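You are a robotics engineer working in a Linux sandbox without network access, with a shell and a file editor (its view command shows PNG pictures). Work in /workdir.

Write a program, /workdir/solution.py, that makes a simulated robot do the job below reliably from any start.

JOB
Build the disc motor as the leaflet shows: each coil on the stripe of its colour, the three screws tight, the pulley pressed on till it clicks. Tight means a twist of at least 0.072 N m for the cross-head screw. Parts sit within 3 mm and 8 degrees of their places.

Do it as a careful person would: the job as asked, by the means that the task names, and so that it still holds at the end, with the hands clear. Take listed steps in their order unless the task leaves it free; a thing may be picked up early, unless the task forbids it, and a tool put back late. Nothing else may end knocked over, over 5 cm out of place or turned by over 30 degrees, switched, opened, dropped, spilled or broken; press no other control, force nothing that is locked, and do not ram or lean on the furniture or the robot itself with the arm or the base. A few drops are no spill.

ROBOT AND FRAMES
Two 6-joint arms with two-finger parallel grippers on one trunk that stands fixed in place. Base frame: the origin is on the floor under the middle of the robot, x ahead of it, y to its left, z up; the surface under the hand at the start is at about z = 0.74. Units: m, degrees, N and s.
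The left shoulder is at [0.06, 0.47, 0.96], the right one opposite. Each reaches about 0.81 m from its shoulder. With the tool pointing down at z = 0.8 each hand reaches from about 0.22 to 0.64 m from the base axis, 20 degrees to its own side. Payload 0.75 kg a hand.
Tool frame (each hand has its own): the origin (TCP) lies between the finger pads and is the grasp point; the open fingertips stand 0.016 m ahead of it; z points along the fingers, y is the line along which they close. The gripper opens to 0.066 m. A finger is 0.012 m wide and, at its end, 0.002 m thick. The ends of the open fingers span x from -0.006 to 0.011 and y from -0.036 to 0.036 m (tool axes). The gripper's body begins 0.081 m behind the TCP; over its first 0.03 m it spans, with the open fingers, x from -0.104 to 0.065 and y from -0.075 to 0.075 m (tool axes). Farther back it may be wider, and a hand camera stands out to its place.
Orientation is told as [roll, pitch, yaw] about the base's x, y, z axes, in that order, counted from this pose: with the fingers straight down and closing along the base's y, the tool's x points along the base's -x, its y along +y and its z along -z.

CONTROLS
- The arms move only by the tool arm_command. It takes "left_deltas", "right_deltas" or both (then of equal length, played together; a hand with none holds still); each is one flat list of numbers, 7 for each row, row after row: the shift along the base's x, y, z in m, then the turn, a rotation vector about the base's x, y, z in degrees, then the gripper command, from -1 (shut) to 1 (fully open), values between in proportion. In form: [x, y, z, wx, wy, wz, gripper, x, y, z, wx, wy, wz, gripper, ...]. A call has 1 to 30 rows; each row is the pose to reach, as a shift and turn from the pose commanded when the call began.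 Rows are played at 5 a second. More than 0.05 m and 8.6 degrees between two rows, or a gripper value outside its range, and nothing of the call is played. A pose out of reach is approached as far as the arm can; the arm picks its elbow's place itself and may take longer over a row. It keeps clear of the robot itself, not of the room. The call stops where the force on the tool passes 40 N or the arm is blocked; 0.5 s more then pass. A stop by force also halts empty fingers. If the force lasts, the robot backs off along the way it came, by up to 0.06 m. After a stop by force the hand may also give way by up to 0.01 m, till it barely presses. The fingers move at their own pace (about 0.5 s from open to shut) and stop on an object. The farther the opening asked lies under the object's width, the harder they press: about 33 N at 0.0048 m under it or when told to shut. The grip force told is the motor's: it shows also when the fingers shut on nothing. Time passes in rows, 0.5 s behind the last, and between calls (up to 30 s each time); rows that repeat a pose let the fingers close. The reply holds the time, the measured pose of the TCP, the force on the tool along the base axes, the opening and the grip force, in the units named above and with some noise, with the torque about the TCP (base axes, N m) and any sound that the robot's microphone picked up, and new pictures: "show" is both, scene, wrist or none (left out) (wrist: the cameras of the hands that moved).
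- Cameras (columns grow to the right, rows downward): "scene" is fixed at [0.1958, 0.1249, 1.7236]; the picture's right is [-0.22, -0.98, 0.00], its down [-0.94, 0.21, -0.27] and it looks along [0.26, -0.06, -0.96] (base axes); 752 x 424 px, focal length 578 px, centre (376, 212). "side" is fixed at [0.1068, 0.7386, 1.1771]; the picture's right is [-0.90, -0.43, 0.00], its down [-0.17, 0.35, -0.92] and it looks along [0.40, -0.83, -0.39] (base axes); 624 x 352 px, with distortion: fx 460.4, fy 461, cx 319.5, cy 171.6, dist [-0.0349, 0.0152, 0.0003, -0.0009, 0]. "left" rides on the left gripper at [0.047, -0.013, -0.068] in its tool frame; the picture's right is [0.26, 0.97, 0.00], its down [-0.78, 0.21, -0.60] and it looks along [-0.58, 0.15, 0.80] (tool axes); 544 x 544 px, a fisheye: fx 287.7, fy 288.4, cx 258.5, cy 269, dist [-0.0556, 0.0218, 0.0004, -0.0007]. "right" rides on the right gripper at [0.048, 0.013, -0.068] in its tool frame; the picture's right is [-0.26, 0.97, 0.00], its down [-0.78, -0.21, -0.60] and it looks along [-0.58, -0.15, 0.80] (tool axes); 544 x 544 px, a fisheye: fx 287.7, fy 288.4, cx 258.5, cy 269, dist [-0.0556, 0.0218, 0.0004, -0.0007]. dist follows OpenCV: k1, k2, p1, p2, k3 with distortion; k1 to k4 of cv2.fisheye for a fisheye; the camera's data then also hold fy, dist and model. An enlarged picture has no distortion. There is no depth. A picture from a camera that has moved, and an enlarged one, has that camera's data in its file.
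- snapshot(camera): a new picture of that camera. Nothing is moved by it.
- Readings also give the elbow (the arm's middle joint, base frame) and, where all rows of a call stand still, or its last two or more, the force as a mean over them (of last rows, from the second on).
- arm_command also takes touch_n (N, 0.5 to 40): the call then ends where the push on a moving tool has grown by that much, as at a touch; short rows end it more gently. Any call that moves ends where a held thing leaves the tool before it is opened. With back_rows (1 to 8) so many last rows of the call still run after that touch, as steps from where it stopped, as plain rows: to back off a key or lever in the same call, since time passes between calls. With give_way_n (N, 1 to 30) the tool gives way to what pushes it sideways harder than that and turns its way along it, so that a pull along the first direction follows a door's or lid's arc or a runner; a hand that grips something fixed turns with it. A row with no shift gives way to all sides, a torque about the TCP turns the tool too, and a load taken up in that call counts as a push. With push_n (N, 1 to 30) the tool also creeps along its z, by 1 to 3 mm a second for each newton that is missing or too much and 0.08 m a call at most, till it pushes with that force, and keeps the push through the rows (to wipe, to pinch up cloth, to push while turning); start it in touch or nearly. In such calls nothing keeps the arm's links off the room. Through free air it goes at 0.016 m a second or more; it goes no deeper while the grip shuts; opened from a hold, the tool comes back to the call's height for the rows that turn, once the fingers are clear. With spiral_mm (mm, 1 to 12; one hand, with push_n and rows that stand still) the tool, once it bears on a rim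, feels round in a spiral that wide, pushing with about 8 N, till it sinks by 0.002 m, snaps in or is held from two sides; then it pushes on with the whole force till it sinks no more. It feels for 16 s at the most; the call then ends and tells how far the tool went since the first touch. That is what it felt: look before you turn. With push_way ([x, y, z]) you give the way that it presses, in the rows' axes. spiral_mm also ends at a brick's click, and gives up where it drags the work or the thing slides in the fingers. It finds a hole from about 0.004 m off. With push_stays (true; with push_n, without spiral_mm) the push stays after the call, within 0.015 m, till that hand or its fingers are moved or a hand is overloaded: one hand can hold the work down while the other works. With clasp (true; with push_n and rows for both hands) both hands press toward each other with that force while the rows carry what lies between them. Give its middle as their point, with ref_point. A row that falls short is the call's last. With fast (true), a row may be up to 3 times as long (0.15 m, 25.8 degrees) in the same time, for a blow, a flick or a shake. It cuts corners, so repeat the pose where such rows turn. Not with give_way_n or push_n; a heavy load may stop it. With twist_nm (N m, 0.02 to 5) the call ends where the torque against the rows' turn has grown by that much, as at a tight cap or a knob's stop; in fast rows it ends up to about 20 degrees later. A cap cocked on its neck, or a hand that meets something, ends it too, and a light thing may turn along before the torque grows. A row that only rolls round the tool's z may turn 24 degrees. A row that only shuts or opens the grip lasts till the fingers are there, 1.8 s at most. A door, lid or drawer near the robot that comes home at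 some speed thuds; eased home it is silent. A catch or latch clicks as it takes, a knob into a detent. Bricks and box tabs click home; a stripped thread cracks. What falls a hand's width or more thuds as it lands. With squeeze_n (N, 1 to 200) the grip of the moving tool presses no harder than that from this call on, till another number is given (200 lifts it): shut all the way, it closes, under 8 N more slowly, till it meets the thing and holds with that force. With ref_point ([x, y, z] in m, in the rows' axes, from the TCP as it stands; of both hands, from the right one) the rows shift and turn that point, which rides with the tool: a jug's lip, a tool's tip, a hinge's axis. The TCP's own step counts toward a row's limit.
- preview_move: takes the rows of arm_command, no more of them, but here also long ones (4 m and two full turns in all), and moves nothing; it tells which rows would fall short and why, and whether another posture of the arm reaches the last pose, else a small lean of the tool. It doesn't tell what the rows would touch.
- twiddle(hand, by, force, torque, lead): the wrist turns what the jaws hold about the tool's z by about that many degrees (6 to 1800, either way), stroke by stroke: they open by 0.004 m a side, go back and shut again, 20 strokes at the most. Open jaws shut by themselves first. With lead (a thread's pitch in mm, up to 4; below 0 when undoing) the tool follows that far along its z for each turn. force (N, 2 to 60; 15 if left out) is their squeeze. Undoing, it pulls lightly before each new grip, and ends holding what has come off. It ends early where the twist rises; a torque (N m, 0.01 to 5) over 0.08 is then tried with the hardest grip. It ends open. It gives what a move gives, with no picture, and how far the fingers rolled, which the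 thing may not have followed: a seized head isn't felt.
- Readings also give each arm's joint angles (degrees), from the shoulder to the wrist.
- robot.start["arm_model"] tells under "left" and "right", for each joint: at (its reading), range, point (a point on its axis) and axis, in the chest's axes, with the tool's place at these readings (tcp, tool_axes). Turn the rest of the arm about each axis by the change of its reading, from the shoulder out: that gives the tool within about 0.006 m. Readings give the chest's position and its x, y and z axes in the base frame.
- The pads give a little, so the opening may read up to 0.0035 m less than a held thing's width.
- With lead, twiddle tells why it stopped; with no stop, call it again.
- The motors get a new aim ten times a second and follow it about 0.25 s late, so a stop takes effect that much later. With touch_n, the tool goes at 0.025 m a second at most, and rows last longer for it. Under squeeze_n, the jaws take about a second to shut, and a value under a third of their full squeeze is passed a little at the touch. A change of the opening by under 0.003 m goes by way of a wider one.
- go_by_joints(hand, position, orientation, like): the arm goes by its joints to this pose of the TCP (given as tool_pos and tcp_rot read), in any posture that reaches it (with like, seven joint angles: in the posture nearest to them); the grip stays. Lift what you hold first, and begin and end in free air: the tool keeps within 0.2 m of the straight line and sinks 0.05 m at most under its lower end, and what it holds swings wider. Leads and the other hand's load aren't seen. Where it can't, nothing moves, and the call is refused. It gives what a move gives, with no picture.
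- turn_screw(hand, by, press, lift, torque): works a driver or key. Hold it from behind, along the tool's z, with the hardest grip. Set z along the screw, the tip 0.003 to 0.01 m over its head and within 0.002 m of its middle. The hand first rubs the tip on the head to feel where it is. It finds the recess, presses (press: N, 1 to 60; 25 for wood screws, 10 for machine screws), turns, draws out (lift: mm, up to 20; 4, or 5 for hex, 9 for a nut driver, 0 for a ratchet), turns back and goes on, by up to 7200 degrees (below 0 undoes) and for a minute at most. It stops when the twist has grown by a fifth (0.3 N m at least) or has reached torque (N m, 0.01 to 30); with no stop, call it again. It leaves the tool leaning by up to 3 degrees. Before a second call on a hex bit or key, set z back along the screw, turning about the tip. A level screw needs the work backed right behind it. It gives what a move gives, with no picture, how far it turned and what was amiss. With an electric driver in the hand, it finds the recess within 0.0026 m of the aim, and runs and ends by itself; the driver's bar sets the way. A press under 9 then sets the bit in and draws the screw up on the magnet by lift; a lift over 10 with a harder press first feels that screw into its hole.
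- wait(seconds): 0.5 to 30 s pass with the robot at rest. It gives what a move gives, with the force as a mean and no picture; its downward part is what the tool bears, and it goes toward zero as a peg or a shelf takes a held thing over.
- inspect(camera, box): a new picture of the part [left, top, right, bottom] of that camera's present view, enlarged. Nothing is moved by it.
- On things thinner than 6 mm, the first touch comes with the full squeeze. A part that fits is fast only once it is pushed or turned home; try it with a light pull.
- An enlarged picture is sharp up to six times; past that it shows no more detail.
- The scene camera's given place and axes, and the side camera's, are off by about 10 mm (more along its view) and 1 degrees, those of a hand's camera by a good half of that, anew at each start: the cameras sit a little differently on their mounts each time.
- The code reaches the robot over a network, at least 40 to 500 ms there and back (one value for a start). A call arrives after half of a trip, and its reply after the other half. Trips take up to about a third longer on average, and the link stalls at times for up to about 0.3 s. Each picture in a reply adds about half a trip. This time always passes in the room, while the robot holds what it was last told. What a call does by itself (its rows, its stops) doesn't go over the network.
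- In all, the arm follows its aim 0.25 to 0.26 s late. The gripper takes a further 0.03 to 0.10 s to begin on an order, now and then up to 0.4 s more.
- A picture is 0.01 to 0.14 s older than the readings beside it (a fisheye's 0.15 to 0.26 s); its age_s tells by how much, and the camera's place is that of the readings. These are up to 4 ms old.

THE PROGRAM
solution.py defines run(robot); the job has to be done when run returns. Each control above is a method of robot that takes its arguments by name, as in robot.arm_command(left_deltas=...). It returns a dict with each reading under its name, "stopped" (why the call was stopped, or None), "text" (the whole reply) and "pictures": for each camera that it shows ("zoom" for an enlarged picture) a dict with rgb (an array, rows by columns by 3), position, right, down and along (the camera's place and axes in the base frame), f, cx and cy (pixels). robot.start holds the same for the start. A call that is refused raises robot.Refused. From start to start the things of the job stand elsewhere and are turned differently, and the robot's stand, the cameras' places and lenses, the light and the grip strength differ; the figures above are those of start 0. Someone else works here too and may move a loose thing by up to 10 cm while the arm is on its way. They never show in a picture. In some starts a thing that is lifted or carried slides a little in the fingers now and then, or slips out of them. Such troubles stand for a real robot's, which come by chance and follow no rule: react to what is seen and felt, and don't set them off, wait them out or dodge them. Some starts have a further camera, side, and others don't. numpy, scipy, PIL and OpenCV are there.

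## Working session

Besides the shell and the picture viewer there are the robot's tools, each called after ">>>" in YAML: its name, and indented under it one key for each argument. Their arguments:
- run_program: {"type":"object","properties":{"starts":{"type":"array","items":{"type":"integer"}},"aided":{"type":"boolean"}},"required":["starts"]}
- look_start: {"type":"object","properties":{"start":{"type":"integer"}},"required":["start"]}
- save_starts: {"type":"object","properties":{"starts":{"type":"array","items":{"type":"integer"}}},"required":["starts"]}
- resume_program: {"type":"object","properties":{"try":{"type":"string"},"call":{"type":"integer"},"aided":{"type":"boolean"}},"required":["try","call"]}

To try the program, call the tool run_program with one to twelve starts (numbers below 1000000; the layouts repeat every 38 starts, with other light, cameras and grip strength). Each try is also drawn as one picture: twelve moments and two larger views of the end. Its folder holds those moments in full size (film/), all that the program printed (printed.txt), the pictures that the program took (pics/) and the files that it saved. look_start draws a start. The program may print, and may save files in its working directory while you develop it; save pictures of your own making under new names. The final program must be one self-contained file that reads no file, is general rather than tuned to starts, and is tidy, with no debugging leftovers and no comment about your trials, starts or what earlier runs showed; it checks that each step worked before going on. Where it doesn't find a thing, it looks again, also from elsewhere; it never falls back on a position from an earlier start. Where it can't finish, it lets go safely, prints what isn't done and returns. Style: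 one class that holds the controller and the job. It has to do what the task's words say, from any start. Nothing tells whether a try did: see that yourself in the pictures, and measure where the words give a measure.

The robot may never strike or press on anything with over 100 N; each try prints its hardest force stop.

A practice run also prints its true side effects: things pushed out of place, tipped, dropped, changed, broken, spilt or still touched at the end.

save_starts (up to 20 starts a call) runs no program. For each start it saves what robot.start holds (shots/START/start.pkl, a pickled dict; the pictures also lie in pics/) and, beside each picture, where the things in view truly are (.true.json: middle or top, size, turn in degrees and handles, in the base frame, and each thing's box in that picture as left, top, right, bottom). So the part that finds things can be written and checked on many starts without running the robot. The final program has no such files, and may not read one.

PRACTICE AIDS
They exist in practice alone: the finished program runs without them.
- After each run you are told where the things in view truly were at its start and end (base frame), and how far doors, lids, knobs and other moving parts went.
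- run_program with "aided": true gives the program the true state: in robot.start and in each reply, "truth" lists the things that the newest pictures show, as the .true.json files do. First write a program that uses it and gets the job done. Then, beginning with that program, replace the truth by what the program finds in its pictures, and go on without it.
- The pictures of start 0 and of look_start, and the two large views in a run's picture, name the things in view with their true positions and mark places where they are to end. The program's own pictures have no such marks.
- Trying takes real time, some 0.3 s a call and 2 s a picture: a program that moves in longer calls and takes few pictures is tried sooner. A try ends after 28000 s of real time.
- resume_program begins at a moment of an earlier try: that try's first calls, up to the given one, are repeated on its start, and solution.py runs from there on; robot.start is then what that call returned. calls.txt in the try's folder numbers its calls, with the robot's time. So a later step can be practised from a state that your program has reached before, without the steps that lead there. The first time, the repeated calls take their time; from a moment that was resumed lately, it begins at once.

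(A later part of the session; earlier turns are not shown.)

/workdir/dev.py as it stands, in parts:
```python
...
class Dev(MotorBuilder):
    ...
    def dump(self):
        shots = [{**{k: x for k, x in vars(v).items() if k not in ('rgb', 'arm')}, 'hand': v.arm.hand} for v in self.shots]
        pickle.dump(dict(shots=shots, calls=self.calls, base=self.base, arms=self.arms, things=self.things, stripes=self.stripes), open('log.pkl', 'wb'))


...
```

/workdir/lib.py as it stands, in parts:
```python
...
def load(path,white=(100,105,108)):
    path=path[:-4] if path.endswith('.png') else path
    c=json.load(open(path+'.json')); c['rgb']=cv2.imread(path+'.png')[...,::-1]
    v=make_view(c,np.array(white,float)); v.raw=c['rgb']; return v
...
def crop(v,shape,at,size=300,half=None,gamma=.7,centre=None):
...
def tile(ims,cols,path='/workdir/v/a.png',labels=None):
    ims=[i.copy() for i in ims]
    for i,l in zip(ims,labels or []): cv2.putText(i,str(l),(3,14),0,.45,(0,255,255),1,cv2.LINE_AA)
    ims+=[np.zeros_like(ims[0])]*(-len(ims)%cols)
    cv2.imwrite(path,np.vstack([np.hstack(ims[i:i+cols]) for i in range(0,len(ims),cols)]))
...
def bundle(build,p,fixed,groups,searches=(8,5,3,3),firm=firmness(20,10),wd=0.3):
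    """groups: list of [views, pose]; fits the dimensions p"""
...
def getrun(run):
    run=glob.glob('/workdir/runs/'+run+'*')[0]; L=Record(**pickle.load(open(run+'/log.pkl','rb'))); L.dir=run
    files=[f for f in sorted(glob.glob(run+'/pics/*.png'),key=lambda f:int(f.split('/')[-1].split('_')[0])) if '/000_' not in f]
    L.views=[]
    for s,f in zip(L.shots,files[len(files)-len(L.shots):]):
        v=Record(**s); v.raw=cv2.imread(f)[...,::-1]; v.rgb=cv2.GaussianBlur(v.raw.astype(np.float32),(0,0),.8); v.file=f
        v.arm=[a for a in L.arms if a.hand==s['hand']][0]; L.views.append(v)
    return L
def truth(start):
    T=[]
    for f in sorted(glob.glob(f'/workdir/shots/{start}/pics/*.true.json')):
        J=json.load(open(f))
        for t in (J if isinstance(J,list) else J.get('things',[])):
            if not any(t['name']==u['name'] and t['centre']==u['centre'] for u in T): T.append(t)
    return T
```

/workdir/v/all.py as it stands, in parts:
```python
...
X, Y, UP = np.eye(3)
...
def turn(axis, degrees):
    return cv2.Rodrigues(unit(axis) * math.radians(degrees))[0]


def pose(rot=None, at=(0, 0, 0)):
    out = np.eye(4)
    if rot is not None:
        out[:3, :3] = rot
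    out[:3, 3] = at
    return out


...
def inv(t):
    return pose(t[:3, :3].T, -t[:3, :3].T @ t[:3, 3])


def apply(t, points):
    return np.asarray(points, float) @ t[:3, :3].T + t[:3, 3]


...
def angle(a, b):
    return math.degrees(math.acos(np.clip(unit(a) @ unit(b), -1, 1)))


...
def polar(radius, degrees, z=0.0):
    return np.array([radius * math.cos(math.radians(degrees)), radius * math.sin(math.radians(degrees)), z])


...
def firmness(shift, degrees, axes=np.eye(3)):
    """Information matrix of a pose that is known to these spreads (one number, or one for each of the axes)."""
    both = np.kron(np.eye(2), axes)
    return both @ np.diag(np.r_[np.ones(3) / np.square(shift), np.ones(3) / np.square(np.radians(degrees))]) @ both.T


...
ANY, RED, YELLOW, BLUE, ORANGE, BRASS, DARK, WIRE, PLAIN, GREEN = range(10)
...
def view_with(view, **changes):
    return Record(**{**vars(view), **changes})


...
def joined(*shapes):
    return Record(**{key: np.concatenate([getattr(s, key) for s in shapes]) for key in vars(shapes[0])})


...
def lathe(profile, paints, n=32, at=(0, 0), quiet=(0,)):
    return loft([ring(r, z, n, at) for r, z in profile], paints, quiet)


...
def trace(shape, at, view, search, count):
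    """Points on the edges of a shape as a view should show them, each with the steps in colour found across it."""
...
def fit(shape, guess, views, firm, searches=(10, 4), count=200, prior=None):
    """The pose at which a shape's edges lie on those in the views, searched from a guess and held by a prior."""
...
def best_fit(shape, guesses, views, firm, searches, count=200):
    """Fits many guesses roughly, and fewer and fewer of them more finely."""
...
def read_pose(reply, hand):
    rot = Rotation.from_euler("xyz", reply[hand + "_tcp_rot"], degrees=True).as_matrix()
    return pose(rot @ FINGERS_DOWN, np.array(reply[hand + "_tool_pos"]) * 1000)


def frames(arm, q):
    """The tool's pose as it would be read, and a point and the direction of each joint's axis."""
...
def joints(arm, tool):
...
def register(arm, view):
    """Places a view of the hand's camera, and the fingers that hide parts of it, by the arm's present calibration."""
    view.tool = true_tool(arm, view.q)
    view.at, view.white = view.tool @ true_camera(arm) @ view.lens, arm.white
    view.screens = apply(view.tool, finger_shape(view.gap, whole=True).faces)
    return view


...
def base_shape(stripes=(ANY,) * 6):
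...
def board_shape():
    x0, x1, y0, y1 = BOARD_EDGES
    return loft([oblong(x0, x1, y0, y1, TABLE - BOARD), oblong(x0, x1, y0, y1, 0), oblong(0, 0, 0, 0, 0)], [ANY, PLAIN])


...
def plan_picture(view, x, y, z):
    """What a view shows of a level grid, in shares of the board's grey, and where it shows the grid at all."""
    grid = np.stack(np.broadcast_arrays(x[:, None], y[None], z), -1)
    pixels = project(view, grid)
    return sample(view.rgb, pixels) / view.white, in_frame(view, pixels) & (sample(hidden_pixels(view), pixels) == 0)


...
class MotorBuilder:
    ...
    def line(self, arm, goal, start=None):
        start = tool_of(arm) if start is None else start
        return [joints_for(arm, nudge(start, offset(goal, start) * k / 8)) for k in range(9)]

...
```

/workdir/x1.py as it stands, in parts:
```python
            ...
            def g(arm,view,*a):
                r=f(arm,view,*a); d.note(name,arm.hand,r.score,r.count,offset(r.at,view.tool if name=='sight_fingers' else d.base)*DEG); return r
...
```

View /workdir/v/a.png

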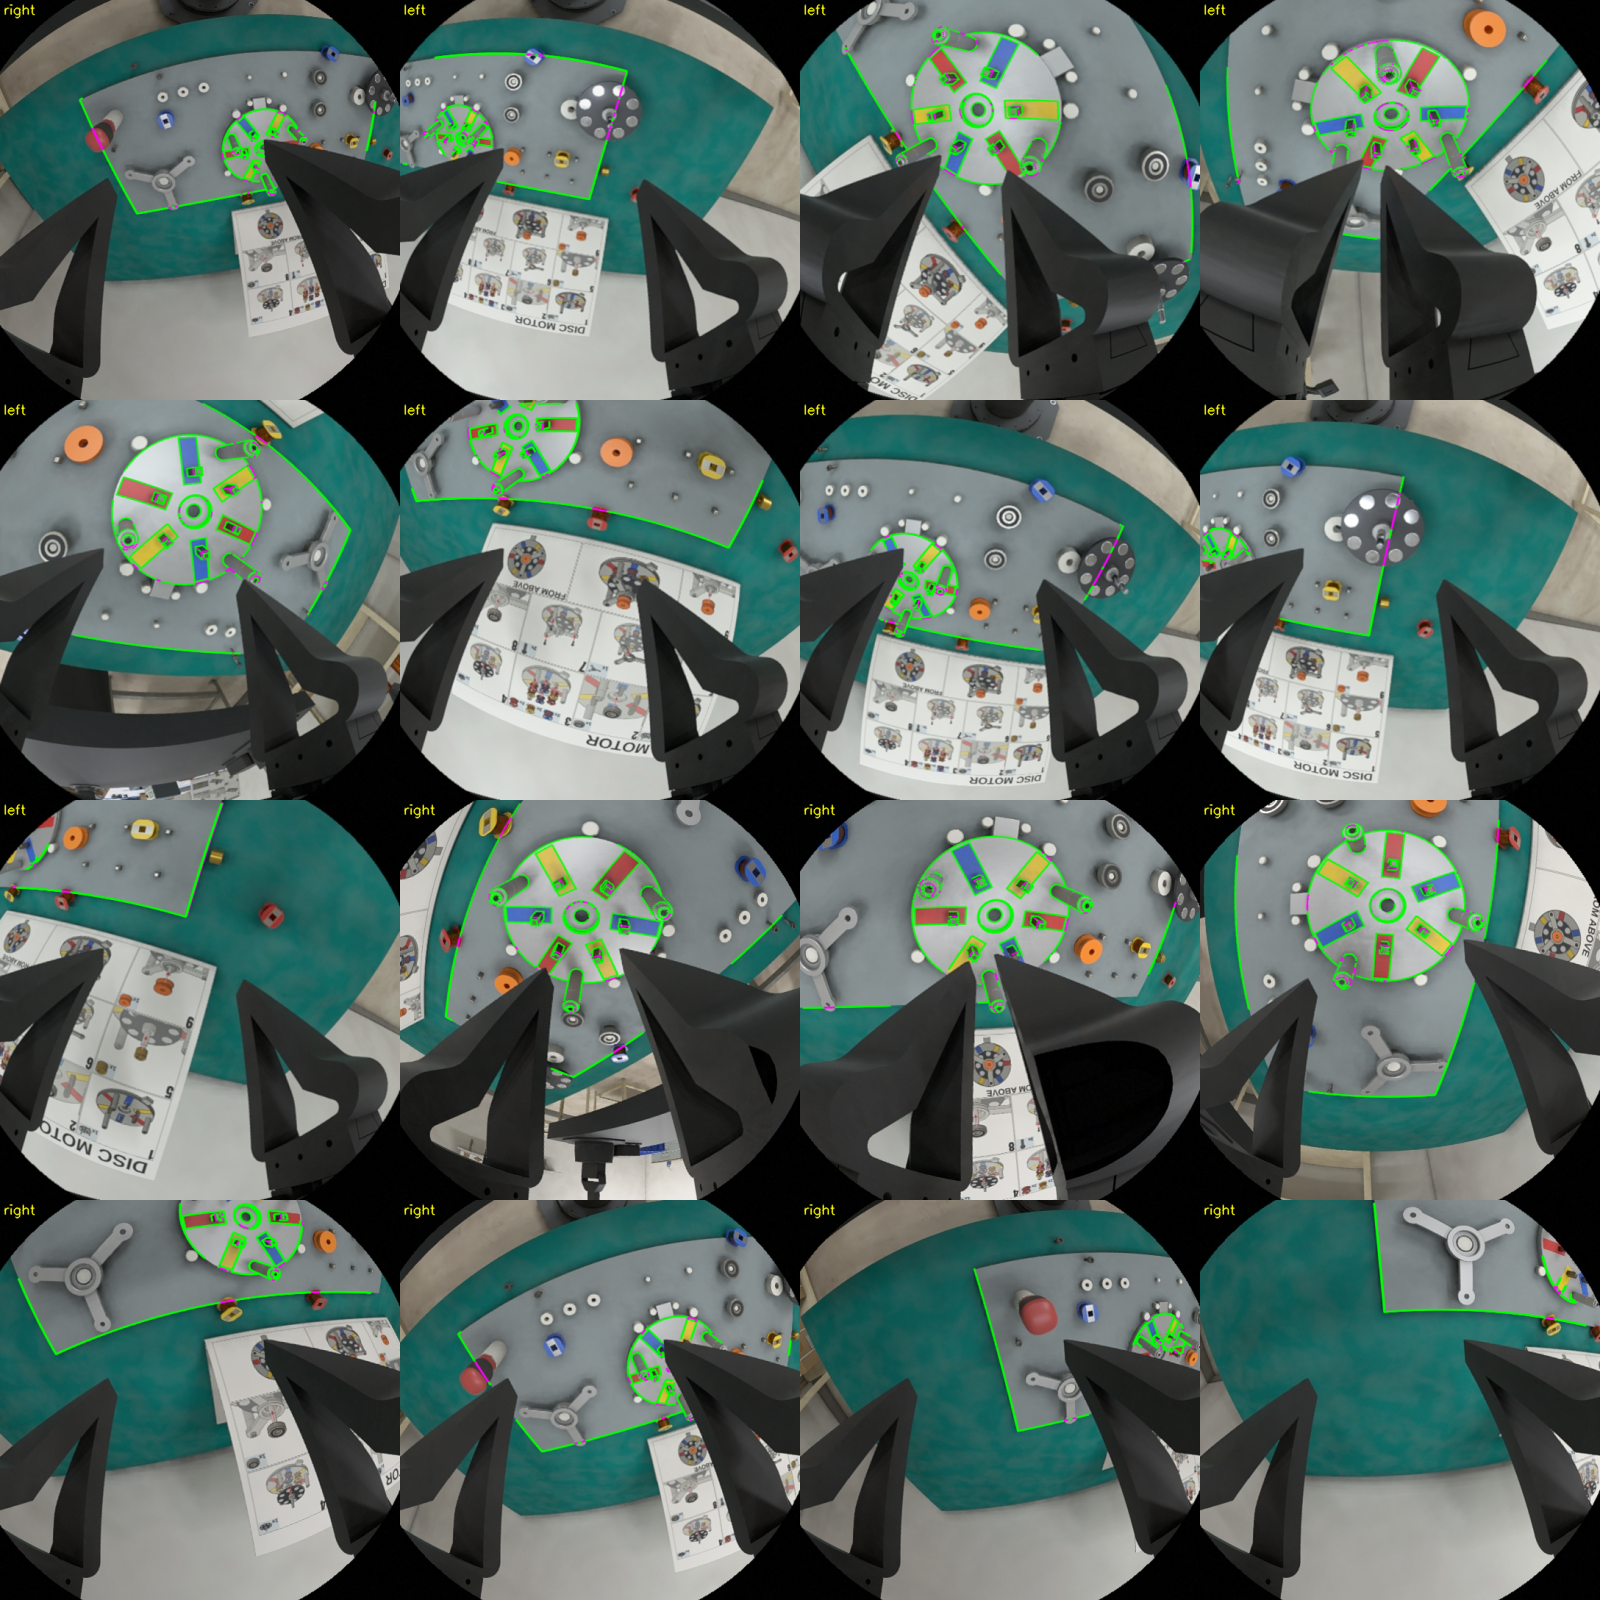

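View /workdir/start0/pics/000_side.png

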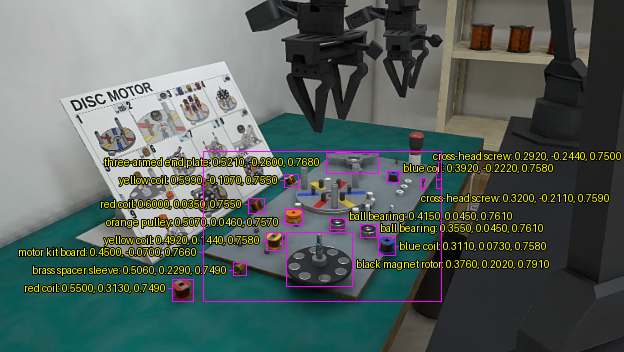

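```bash
cd /workdir && cat > /tmp/t.py <<'E'
exec(open('/workdir/lib.py').read())
out=[]
for run in ('010_start0','010_start5'):
    L=getrun(run); x,y=np.arange(140,-210,-.5),np.arange(330,-330,-.5); st=[]
    for v in L.views:
        register(v.arm,v)
        f=fit(joined(base_shape(),board_shape()),L.base,[v],firmness(15,4),(12,6,3),900)
        if f.count<300: continue
        lv=view_with(v,at=inv(f.at)@v.at,screens=apply(inv(f.at),v.screens))
        rgb,seen=plan_picture(lv,x,y,0.); g=np.stack(np.broadcast_arrays(x[:,None],y[None],0),-1)-lv.at[:3,3]
        st.append((rgb,np.where(seen,-g[...,2]**3/np.linalg.norm(g,axis=2)**4,0)))
    k=np.argmax([s[1] for s in st],0); im=np.take_along_axis(np.array([s[0] for s in st]),k[None,...,None],0)[0]
    im=np.ascontiguousarray(np.clip(im[...,::-1]*115,0,255).astype('u1'))
    for xx in range(100,-210,-50): cv2.putText(im,str(xx),(0,int((140-xx)*2)+4),0,.4,(0,255,255)); cv2.line(im,(30,int((140-xx)*2)),(40,int((140-xx)*2)),(0,255,255))
    for yy in range(300,-330,-50): cv2.putText(im,str(yy),(int((330-yy)*2)-12,20),0,.4,(0,255,255)); cv2.line(im,(int((330-yy)*2),0),(int((330-yy)*2),8),(0,255,255))
    out.append(im)
cv2.imwrite('v/a.png',np.vstack(out))
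E
python3 /tmp/t.py
```

```text
(no output)
```

View /workdir/v/a.png

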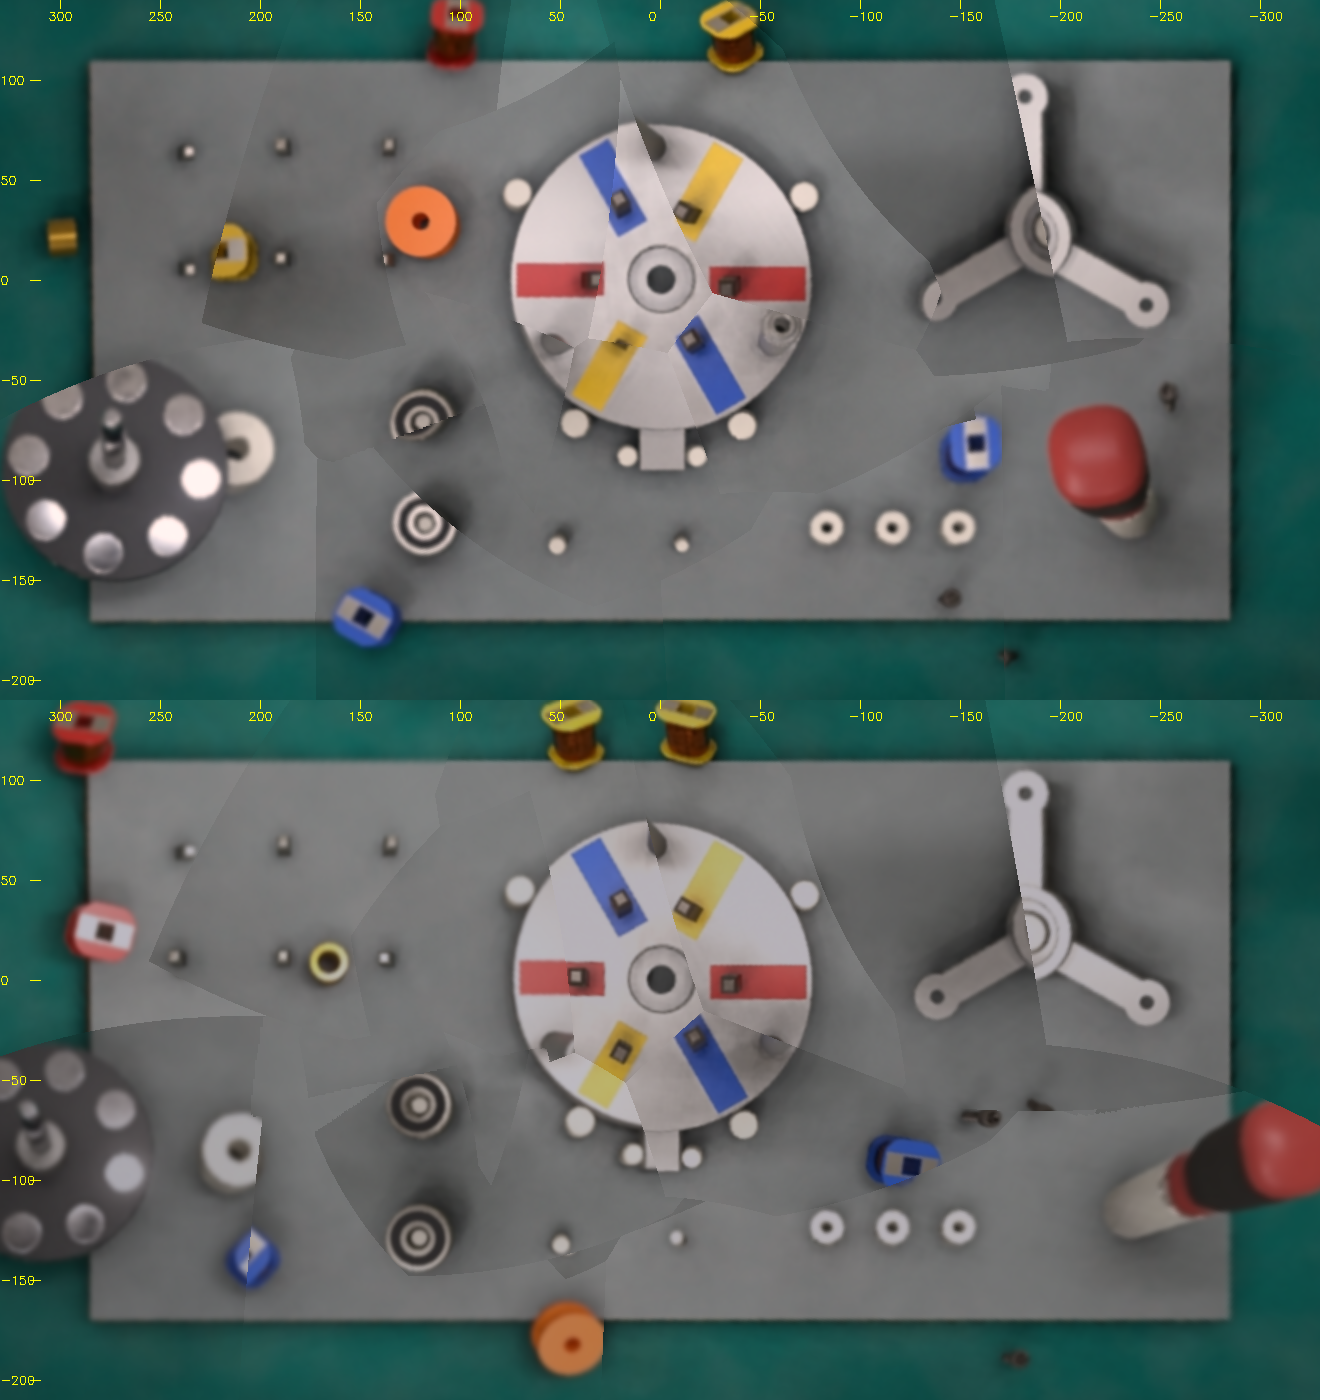

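```bash
cd /workdir && cat > /tmp/t.py <<'E'
exec(open('/workdir/lib.py').read())
V={}
for run in ('010_start0','010_start5','010_start22'):
    L=getrun(run); V[run]=[]
    for v in L.views:
        register(v.arm,v)
        f=fit(joined(base_shape(),board_shape()),L.base,[v],firmness(15,4),(12,6,3),900)
        if f.count<400 or f.score<.65: continue
        V[run].append(view_with(v,at=inv(f.at)@v.at,screens=apply(inv(f.at),v.screens),arm=None))
pickle.dump(V,open('/tmp/V.pkl','wb'))
A=sum(V.values(),[])
def peg(p): return lathe([(p['r'],0),(p['r'],p['h']),(0,p['h'])],ANY,24,(p['x'],p['y']))
ims=[]
for x,y,r,h in [(41,71,7,10),(-71,41,7,10),(-88,17,5,10),(-130,48,4.5,15),(-130,-10,3.6,15),(-122,-82,8.5,10),(-122,-114,8.5,10),(-122,-146,8.5,10),(10,135,3,10),(65,135,3,10),(65,187,3,10),(65,239,3,10),(-85,210,18,20),(-115,-239,14,30)]:
    p,_=bundle(peg,dict(x=x,y=y,r=r,h=h),[],[[A,np.eye(4)]],(6,4,3),firmness(.001,.001))
    c=np.array([p['x'],p['y'],p['h']/2]); vs=[v for v in A if trace(peg(p),np.eye(4),v,3,100) is not None]
    v=max(vs,key=lambda v:np.sin(np.radians(angle(v.at[:3,3]-c,UP)))/np.linalg.norm(v.at[:3,3]-c)*trace(peg(p),np.eye(4),v,3,100).share.size); ims.append(crop(v,peg(p),np.eye(4),250,half=25 if r<10 else 60))
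tile(ims,5)
E
python3 /tmp/t.py
```

```text
x=41.13(0.03) y=71.60(0.02) r=6.42(0.01) h=10.87(0.04)
x=-71.69(0.02) y=41.38(0.02) r=6.52(0.01) h=10.56(0.04)
x=-87.13(0.02) y=16.65(0.03) r=4.52(0.02) h=10.57(0.05)
x=-130.11(0.03) y=50.16(0.03) r=3.82(0.02) h=7.60(0.07)
x=-130.08(0.04) y=-9.76(0.04) r=2.83(0.02) h=7.55(0.07)
x=-125.00(0.03) y=-82.92(0.03) r=7.91(0.02) h=7.99(0.04)
x=-124.99(0.03) y=-114.85(0.04) r=7.93(0.02) h=8.00(0.05)
x=-125.01(0.04) y=-146.80(0.04) r=7.89(0.03) h=8.03(0.06)
x=9.72(0.05) y=135.90(0.04) r=2.15(0.03) h=8.72(0.10)
x=64.94(0.05) y=135.75(0.04) r=3.63(0.03) h=9.36(0.07)
x=64.87(0.06) y=187.33(0.05) r=3.63(0.04) h=9.41(0.09)
x=63.47(0.07) y=239.77(0.05) r=2.90(0.04) h=10.16(0.13)
x=-90.04(0.03) y=214.49(0.04) r=17.10(0.02) h=16.47(0.06)
x=-115.00(0.03) y=-234.88(0.06) r=14.19(0.03) h=30.80(0.10)
```

View /workdir/v/a.png

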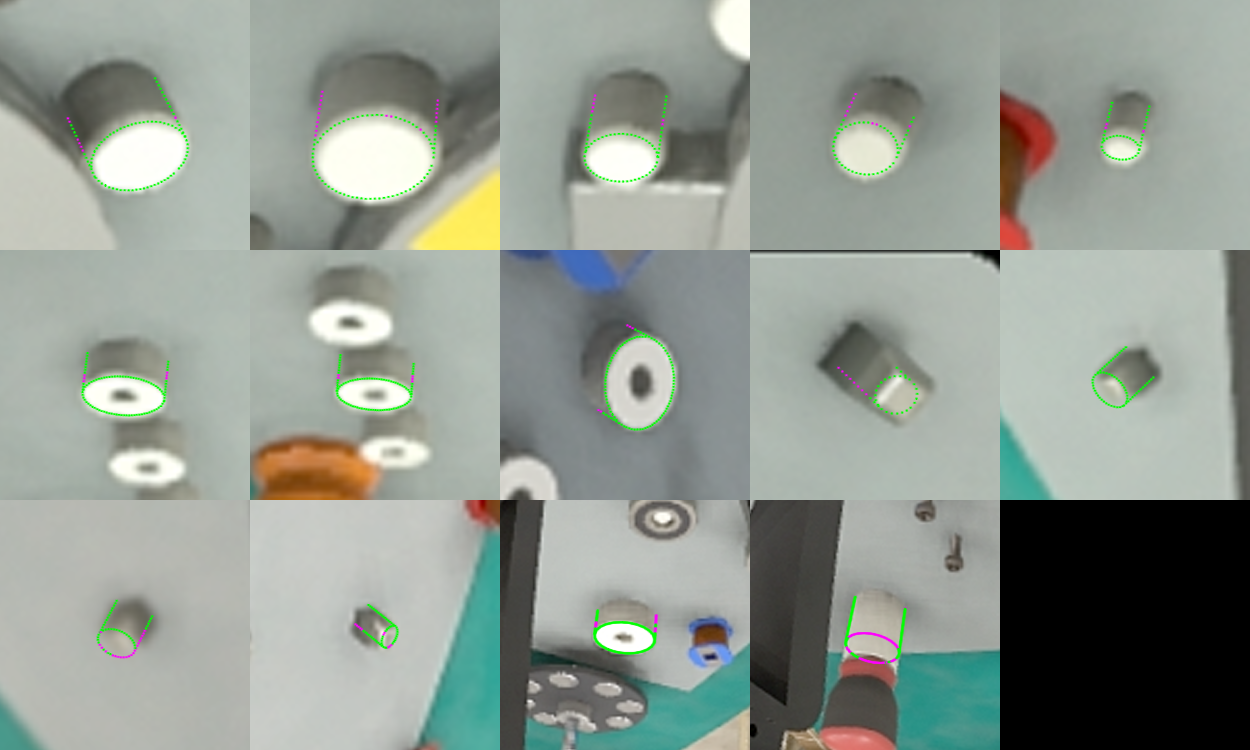

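```bash
cd /workdir && cat > /tmp/t.py <<'E'
exec(open('/workdir/lib.py').read())
V=pickle.load(open('/tmp/V.pkl','rb'))
def rot(p):
    shaft = lathe([(0, -30), (4, -30), (4.8, -29.2), (4.8, -22), (8, -22), (8, -p['t']), (p['R'], -p['t']), (p['R'], 0), (p['hr'], 0),
                   (p['hr'], p['hh']), (p['s1'], p['hh']), (p['s1'], p['z1']), (p['s2'], p['z1']+.8), (p['s2'], p['z2']-1), (p['s2']-1, p['z2']), (0, p['z2'])],
                  [ANY] * 5 + [DARK] * 3 + [ANY] * 7, 40, quiet=(0, 15))
    return joined(shaft, *(lathe([(p['mr'], 0), (p['mr'], p['mh']), (0, p['mh'])], ANY, 16, polar(p['mR'], 45 * k)) for k in range(8)))
p=dict(t=5.4,R=50,hr=10.9,hh=10.8,s1=4.8,z1=36.7,s2=4,z2=53.5,mr=9,mh=.5,mR=38.4)
G=[];ims=[]
for run,s in (('010_start0',0),('010_start5',5),('010_start22',22)):
    T=truth(s); b=[t for t in T if 'board' in t['name']][0]['centre']; r=[t for t in T if 'rotor' in t['name']][0]; print(r)
    c=np.array(r['centre'])*1000-(b[0]*1000+30,b[1]*1000,749)
    gs=[pose(turn(polar(1,w),t)@turn(UP,y),c+(0,0,-12)) for t,w in [(0,0)]+[(20,w) for w in range(0,360,60)] for y in (0,15,30)]
    f=best_fit(rot(p),gs,V[run],firmness(15,15),(14,8,5,3)); print(f.score,f.count,f.at[:3,3],f.at[:3,2]); G.append([V[run],f.at])
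p,P=bundle(rot,p,[],G,(5,4,3,3))
for (vs,_),a in zip(G,P):
    print(a[:3,3],a[:3,2])
    vs=sorted([v for v in vs if trace(rot(p),a,v,3,300) is not None],key=lambda v:-len(trace(rot(p),a,v,3,1000).share)/np.linalg.norm(v.at[:3,3]-a[:3,3]))
    ims+=[crop(v,rot(p),a,400) for v in vs[:3]]
tile(ims,3)
E
python3 /tmp/t.py
```

```text
{'name': 'black magnet rotor', 'centre': [0.376, 0.202, 0.791], 'size': [0.1, 0.1, 0.083], 'yaw': 127.0, 'tilt': 0, 'foot_top_z': [0.749, 0.833], 'box': [188, 98, 286, 188]}
0.6261975093078235 1355 [-104.28  271.92   31.82] [ 0. -0.  1.]Traceback (most recent call last):
  File "/tmp/t.py", line 11, in <module>
    T=truth(s); b=[t for t in T if 'board' in t['name']][0]['centre']; r=[t for t in T if 'rotor' in t['name']][0]; print(r)
                  ~~~~~~~~~~~~~~~~~~~~~~~~~~~~~~~~~~~~~~^^^
IndexError: list index out of range
```

View /workdir/v/a.png

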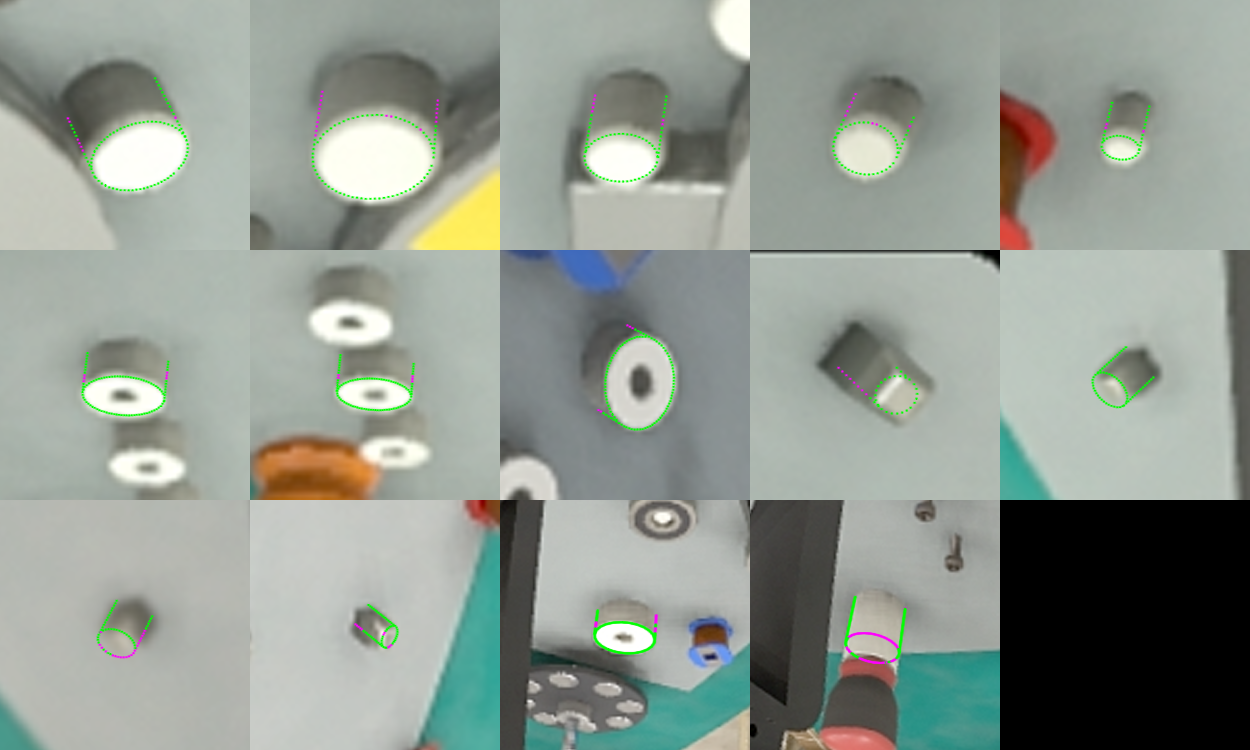

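```bash
cd /workdir && cat lay.py | head -30; python3 - <<'E'
exec(open('/workdir/lib.py').read())
for t in truth(5): print(t['name'],t['centre'],t.get('yaw'),t.get('tilt'),t.get('foot_top_z'),t['size'])
E
```

```text
import json,glob,pickle,sys
for s in range(0,26):
    T={}
    for f in glob.glob(f'shots/{s}/pics/*.true.json'):
        for t in json.load(open(f))['things']:
            T[(t['name'],tuple(t['centre']))]=t
    d=pickle.load(open(f'shots/{s}/start.pkl','rb'))
    print('==',s,list(d['pictures']),d['left_tool_pos'],d['right_tool_pos'], d['pictures']['scene']['position'],d['pictures']['scene']['rgb'].shape,d['pictures']['left']['rgb'].shape,d['pictures']['left']['f'])
    print('  ',' | '.join(f"{k[0].replace('cross-head ','').replace('three-armed end ','').replace('black magnet ','').replace('brass spacer ','').replace('ball ','').replace('orange ','').replace('motor kit ','')} {t['centre'][0]:.3f},{t['centre'][1]:.3f},{t['centre'][2]:.3f} y{t['yaw']:.0f}"+(f" T{t['tilt']}" if t['tilt'] else '') for k,t in sorted(T.items())))
red coil [0.558, 0.163, 0.758] -104.0 0 [0.749, 0.768] [0.026, 0.024, 0.019]
yellow coil [0.652, -0.135, 0.754] -104.0 32 [0.74, 0.769] [0.026, 0.024, 0.019]
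blue coil [0.44, -0.236, 0.758] 81.0 0 [0.749, 0.768] [0.026, 0.024, 0.019]
red coil [0.648, 0.168, 0.755] 74.0 29 [0.738, 0.772] [0.026, 0.024, 0.019]
yellow coil [0.649, -0.078, 0.755] -57.0 28 [0.738, 0.771] [0.026, 0.024, 0.019]
blue coil [0.39, 0.084, 0.758] 138.0 0 [0.749, 0.768] [0.026, 0.024, 0.019]
ball bearing [0.465, -0.005, 0.761] -90.0 0 [0.757, 0.766] [0.03, 0.03, 0.009]
ball bearing [0.405, -0.005, 0.761] -90.0 0 [0.757, 0.766] [0.03, 0.03, 0.009]
black magnet rotor [0.437, 0.186, 0.782] -105.0 0 [0.74, 0.824] [0.1, 0.1, 0.083]
brass spacer sleeve [0.536, 0.046, 0.755] 97.0 0 [0.749, 0.762] [0.018, 0.018, 0.013]
three-armed end plate [0.571, -0.31, 0.768] -90.0 0 [0.763, 0.773] [0.131, 0.117, 0.01]
cross-head screw [0.462, -0.272, 0.759] 157.0 0 [0.749, 0.769] [0.009, 0.009, 0.02]
cross-head screw [0.341, -0.296, 0.75] -14.0 0 [0.74, 0.76] [0.009, 0.009, 0.02]
cross-head screw [0.468, -0.305, 0.759] -147.0 0 [0.749, 0.769] [0.009, 0.009, 0.02]
orange pulley [0.351, -0.072, 0.754] -175.0 25 [0.739, 0.768] [0.032, 0.032, 0.016]
stubby screwdriver [0.415, -0.359, 0.797] -84.0 83 [0.748, 0.847] [0.095, 0.036, 0.033]
```

```bash
cd /workdir && cat >> lib.py <<'E'
def base_of(start):
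    T=truth(start)
    for key,d in (('board',(-30,0)),('plate',(41,-190)),('screwdriver',(-115,-239))):
        for t in T:
            if key in t['name']: return np.array([t['centre'][0]*1000-d[0],t['centre'][1]*1000-d[1],749])
E
sed -i "s/b=\[t for t in T if 'board' in t\['name'\]\]\[0\]\['centre'\]; //; s/-(b\[0\]\*1000+30,b\[1\]\*1000,749)/-base_of(s)/" /tmp/t.py; python3 /tmp/t.py
```

```text
{'name': 'black magnet rotor', 'centre': [0.376, 0.202, 0.791], 'size': [0.1, 0.1, 0.083], 'yaw': 127.0, 'tilt': 0, 'foot_top_z': [0.749, 0.833], 'box': [188, 98, 286, 188]}
0.6261975093078235 1355 [-104.28  271.92   31.82] [ 0. -0.  1.]
{'name': 'black magnet rotor', 'centre': [0.437, 0.186, 0.782], 'size': [0.1, 0.1, 0.083], 'yaw': -105.0, 'tilt': 0, 'foot_top_z': [0.74, 0.824], 'box': [207, 168, 282, 236]}
0.5369534732685182 933 [-92.56 305.41  23.32] [-0.01 -0.    1.  ]
{'name': 'black magnet rotor', 'centre': [0.39, -0.005, 0.798], 'size': [0.1, 0.1, 0.083], 'yaw': -90.0, 'tilt': 0, 'foot_top_z': [0.756, 0.84], 'box': [180, 126, 294, 230]}
0.6555996364151022 1921 [-90.29 214.87  39.44] [0.01 0.   1.  ]
t=0.14(0.08) R=50.38(0.02) hr=10.59(0.04) hh=11.39(0.11) s1=4.11(0.05) z1=34.38(0.15) s2=3.66(0.05) z2=53.05(0.13) mr=9.19(0.02) mh=1.00(0.06) mR=38.07(0.02)
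[-104.23  271.88   31.19] [-0.   -0.01  1.  ]
[-92.61 305.12  23.01] [-0.02 -0.    1.  ]
[-90.26 214.84  38.47] [0. 0. 1.]
```

View /workdir/v/a.png

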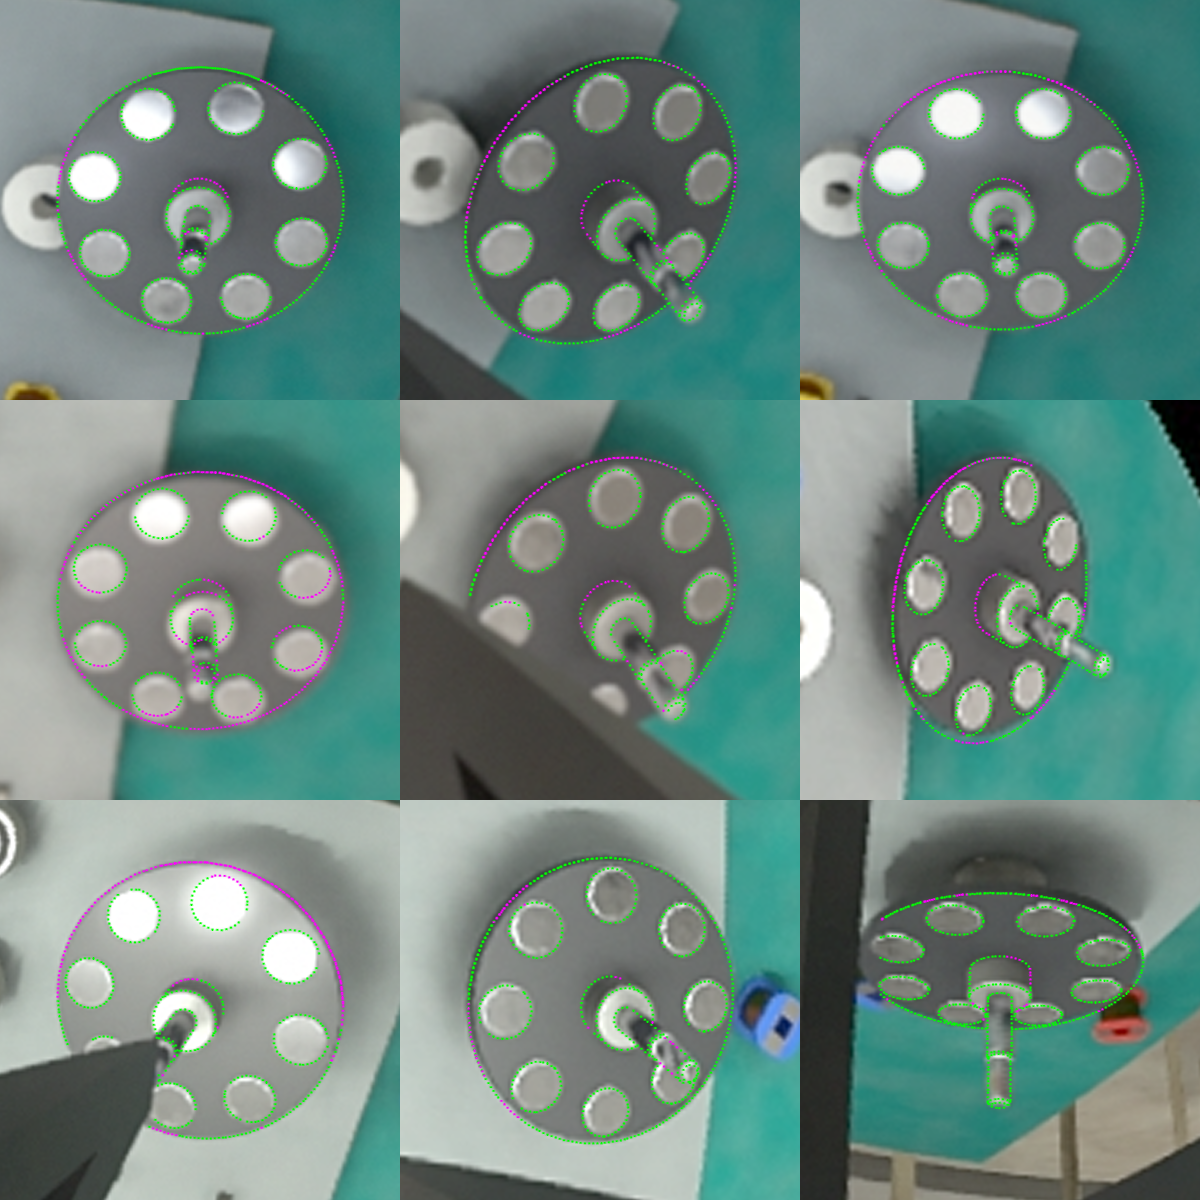

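```bash
cd /workdir && python3 - <<'E'
exec(open('/workdir/lib.py').read())
names=set()
for s in range(26):
    T=truth(s); b=base_of(s); names|={t['name'] for t in T}
    L=[t for t in T if 'leaflet' in t['name'] or 'sheet' in t['name']]
    far=max((np.array(t['centre'])*1000-b for t in T if any(k in t['name'] for k in ('coil','sleeve','pulley','rotor','screw'))),key=lambda c:c[0])
    print(s,b[:2],far.round(),[( (np.array(t['centre'])*1000-b).round(),t['yaw'],t['tilt'],t['size'],t['foot_top_z']) for t in L])
print(names)
E
grep -h -i leaflet runs/010_start*/printed.txt | head
```

```text
0 [480. -70.] [120. 105.   6.] []
1 [ 480. -170.] [134. 263.   4.] []
2 [ 480. -170.] [140. 237.   0.] []
3 [ 480. -120.] [117. 316.   0.] []
4 [480. -70.] [108. 191.   9.] []
5 [ 530. -120.] [122. -15.   5.] []
6 [ 480. -170.] [120. 284.   5.] []
7 [ 480. -170.] [97. 78. 10.] []
8 [480. -70.] [173. 253.   0.] []
9 [480.  30.] [172. 263.   0.] []
10 [ 480. -170.] [125.  61.   4.] []
11 [480. -70.] [146. 285.   0.] []
12 [480. -70.] [119.  76.   6.] []
13 [480. -70.] [ 97. 281.   9.] []
14 [480. -70.] [242. 241.   0.] []
15 [480. -70.] [128. 217.   0.] []
16 [ 430. -170.] [131. 151.   4.] []
17 [480. -70.] [200. 239.   0.] []
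18 [480. -70.] [180. 316.   0.] []
19 [ 480. -120.] [103. 312.   4.] []
20 [480. -70.] [135. 188.   4.] []
21 [ 480. -120.] [137. -80.   4.] []
22 [ 480. -220.] [124. 289.   0.] []
23 [ 480. -170.] [179. 296.   0.] []
24 [ 480. -170.] [119. 280.   6.] []
25 [480. -70.] [120. 317.   0.] []
{'stubby screwdriver', 'red coil', 'black magnet rotor', 'cross-head screw', 'yellow coil', 'brass spacer sleeve', 'ball bearing', 'blue coil', 'motor base', 'motor kit board', 'three-armed end plate', 'orange pulley'}
```

```bash
cd /workdir && cat > /tmp/t.py <<'E'
exec(open('/workdir/lib.py').read())
for run in ('010_start0','010_start5','010_start22'):
    L=getrun(run); arm=L.arms[0]; aim=arm.aim; rows=[]
    for n,name,k,r in L.calls[::-1]:
        if name!='arm_command' or 'right_deltas' not in k: continue
        read=read_pose(r,'right'); q=joints(arm,read); T,P,A=frames(arm,q)
        F=np.array(r['right_wrist_force']); M=np.array(r['right_wrist_torque'])
        tau=np.cross(A,(T[:3,3]-P)/1000)@F+A@M
        rows.append(np.r_[joints(arm,aim)-q,tau,n,F])
        d=np.array(k['right_deltas'][-7:-1]); aim=pose(cv2.Rodrigues(-np.radians(d[3:]))[0]@aim[:3,:3],aim[:3,3]-d[:3]*1000)
    R=np.array(rows[::-1]); R=R[R[:,12]>34]
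    for j in range(6):
        de,dt=np.diff(R[:,j]),np.diff(R[:,6+j])
        print(run,j,'e mean %.2f sd %.2f  tau mean %.2f sd %.2f  slope %.1f corr %.2f'%(np.degrees(R[:,j].mean()),np.degrees(R[:,j].std()),R[:,6+j].mean(),R[:,6+j].std(),de@dt/(de@de),np.corrcoef(de,dt)[0,1]))
print(np.c_[np.degrees(R[:14,:6]),R[:14,6:12],R[:14,13:]])
E
python3 /tmp/t.py
```

```text
010_start0 0 e mean -0.04 sd 0.35  tau mean 0.03 sd 0.31  slope -11.5 corr -0.12
010_start0 1 e mean -0.91 sd 1.28  tau mean 0.30 sd 1.76  slope -32.0 corr -0.25
010_start0 2 e mean 1.05 sd 2.16  tau mean 0.41 sd 3.39  slope 24.8 corr 0.14
010_start0 3 e mean 0.04 sd 0.96  tau mean 0.01 sd 0.12  slope 0.1 corr 0.01
010_start0 4 e mean -1.60 sd 1.83  tau mean 0.34 sd 2.93  slope -51.8 corr -0.29
010_start0 5 e mean -0.25 sd 0.52  tau mean 0.00 sd 0.03  slope 0.9 corr 0.14
010_start5 0 e mean 0.03 sd 0.35  tau mean 0.02 sd 0.35  slope -43.1 corr -0.41
010_start5 1 e mean -0.74 sd 1.09  tau mean 0.23 sd 1.96  slope -23.5 corr -0.15
010_start5 2 e mean 0.30 sd 1.78  tau mean 0.41 sd 3.12  slope -53.1 corr -0.27
010_start5 3 e mean -0.06 sd 0.93  tau mean 0.04 sd 0.12  slope 0.5 corr 0.03
010_start5 4 e mean -1.06 sd 1.57  tau mean 0.38 sd 2.64  slope -5.7 corr -0.03
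010_start5 5 e mean 0.08 sd 0.53  tau mean 0.01 sd 0.03  slope 0.9 corr 0.14
010_start22 0 e mean -0.01 sd 0.35  tau mean -0.03 sd 0.32  slope -30.6 corr -0.31
010_start22 1 e mean -0.60 sd 0.89  tau mean 0.43 sd 1.44  slope -62.1 corr -0.54
010_start22 2 e mean -0.19 sd 0.63  tau mean 0.63 sd 2.85  slope -278.9 corr -0.69
010_start22 3 e mean 0.05 sd 0.69  tau mean -0.04 sd 0.14  slope 1.7 corr 0.07
010_start22 4 e mean -0.61 sd 0.74  tau mean 0.31 sd 2.01  slope -38.6 corr -0.11
010_start22 5 e mean 0.01 sd 0.54  tau mean -0.01 sd 0.03  slope 0.2 corr 0.04
[[  0.35  -1.22  -0.51  -0.36   0.4    0.21   0.19   0.19  -4.02   0.16  -3.05   0.02  14.3    8.2   -2.2 ]
 [  0.13   0.59  -0.55  -0.54   0.26   0.29   0.26  -2.12  -1.55   0.21  -0.03   0.02   1.4    1.4    4.7 ]
 [  0.04   0.41  -1.39  -0.44   0.58   0.48   0.06  -0.23   1.67   0.1    1.5    0.03  -5.8   -2.9    2.2 ]
 [  0.4   -1.12  -0.67  -0.37   0.48   0.29  -0.46   0.26  -3.98  -0.17  -2.94  -0.02  14.7    6.8   -3.1 ]
 [  0.39   0.57  -1.35  -0.51   0.53   0.64  -0.29   0.82   3.73  -0.25   2.49  -0.04 -10.6   -6.5    0.8 ]
 [  0.36   0.41  -1.1   -0.46   0.36   0.33  -0.07   1.22   3.64   0.03   2.1    0.04 -10.2   -5.6   -0.6 ]
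 [  0.06   0.38  -0.46  -0.46   0.41   0.48  -0.03  -1.31  -0.19   0.03   0.22   0.04  -2.3   -1.2    2.6 ]
 [  0.02   0.29  -1.03  -0.34   0.12   0.38  -0.19   0.74   3.3   -0.02   2.23   0.01  -9.4   -5.5    0.9 ]
 [ -0.26  -1.51   0.38   0.81  -0.62  -0.5    0.17   0.76  -2.78  -0.02  -2.26  -0.02  10.     5.9   -3.3 ]
 [ -0.71   0.25   0.13   1.26  -0.48  -1.15   0.4   -1.88  -1.46   0.07   0.01  -0.03   1.     1.5    4.7 ]
 [ -0.51   0.2   -0.63   0.92  -0.49  -0.64   0.07   1.09   3.87  -0.07   2.23  -0.01  -9.8   -5.2    0.  ]
 [ -0.19  -1.22  -0.66   0.72  -0.51  -0.7   -0.01   2.75   1.21  -0.1   -0.25  -0.04   1.5    0.7   -6.5 ]
 [ -0.52   0.36  -0.72   0.8   -0.38  -0.7    0.06   0.63   3.54   0.13   2.12   0.04  -9.8   -5.1    0.8 ]
 [ -0.51  -1.42  -0.53   0.79  -0.48  -0.57  -0.02   2.96   1.67  -0.01  -0.27   0.02   0.     0.    -7.4 ]]
```

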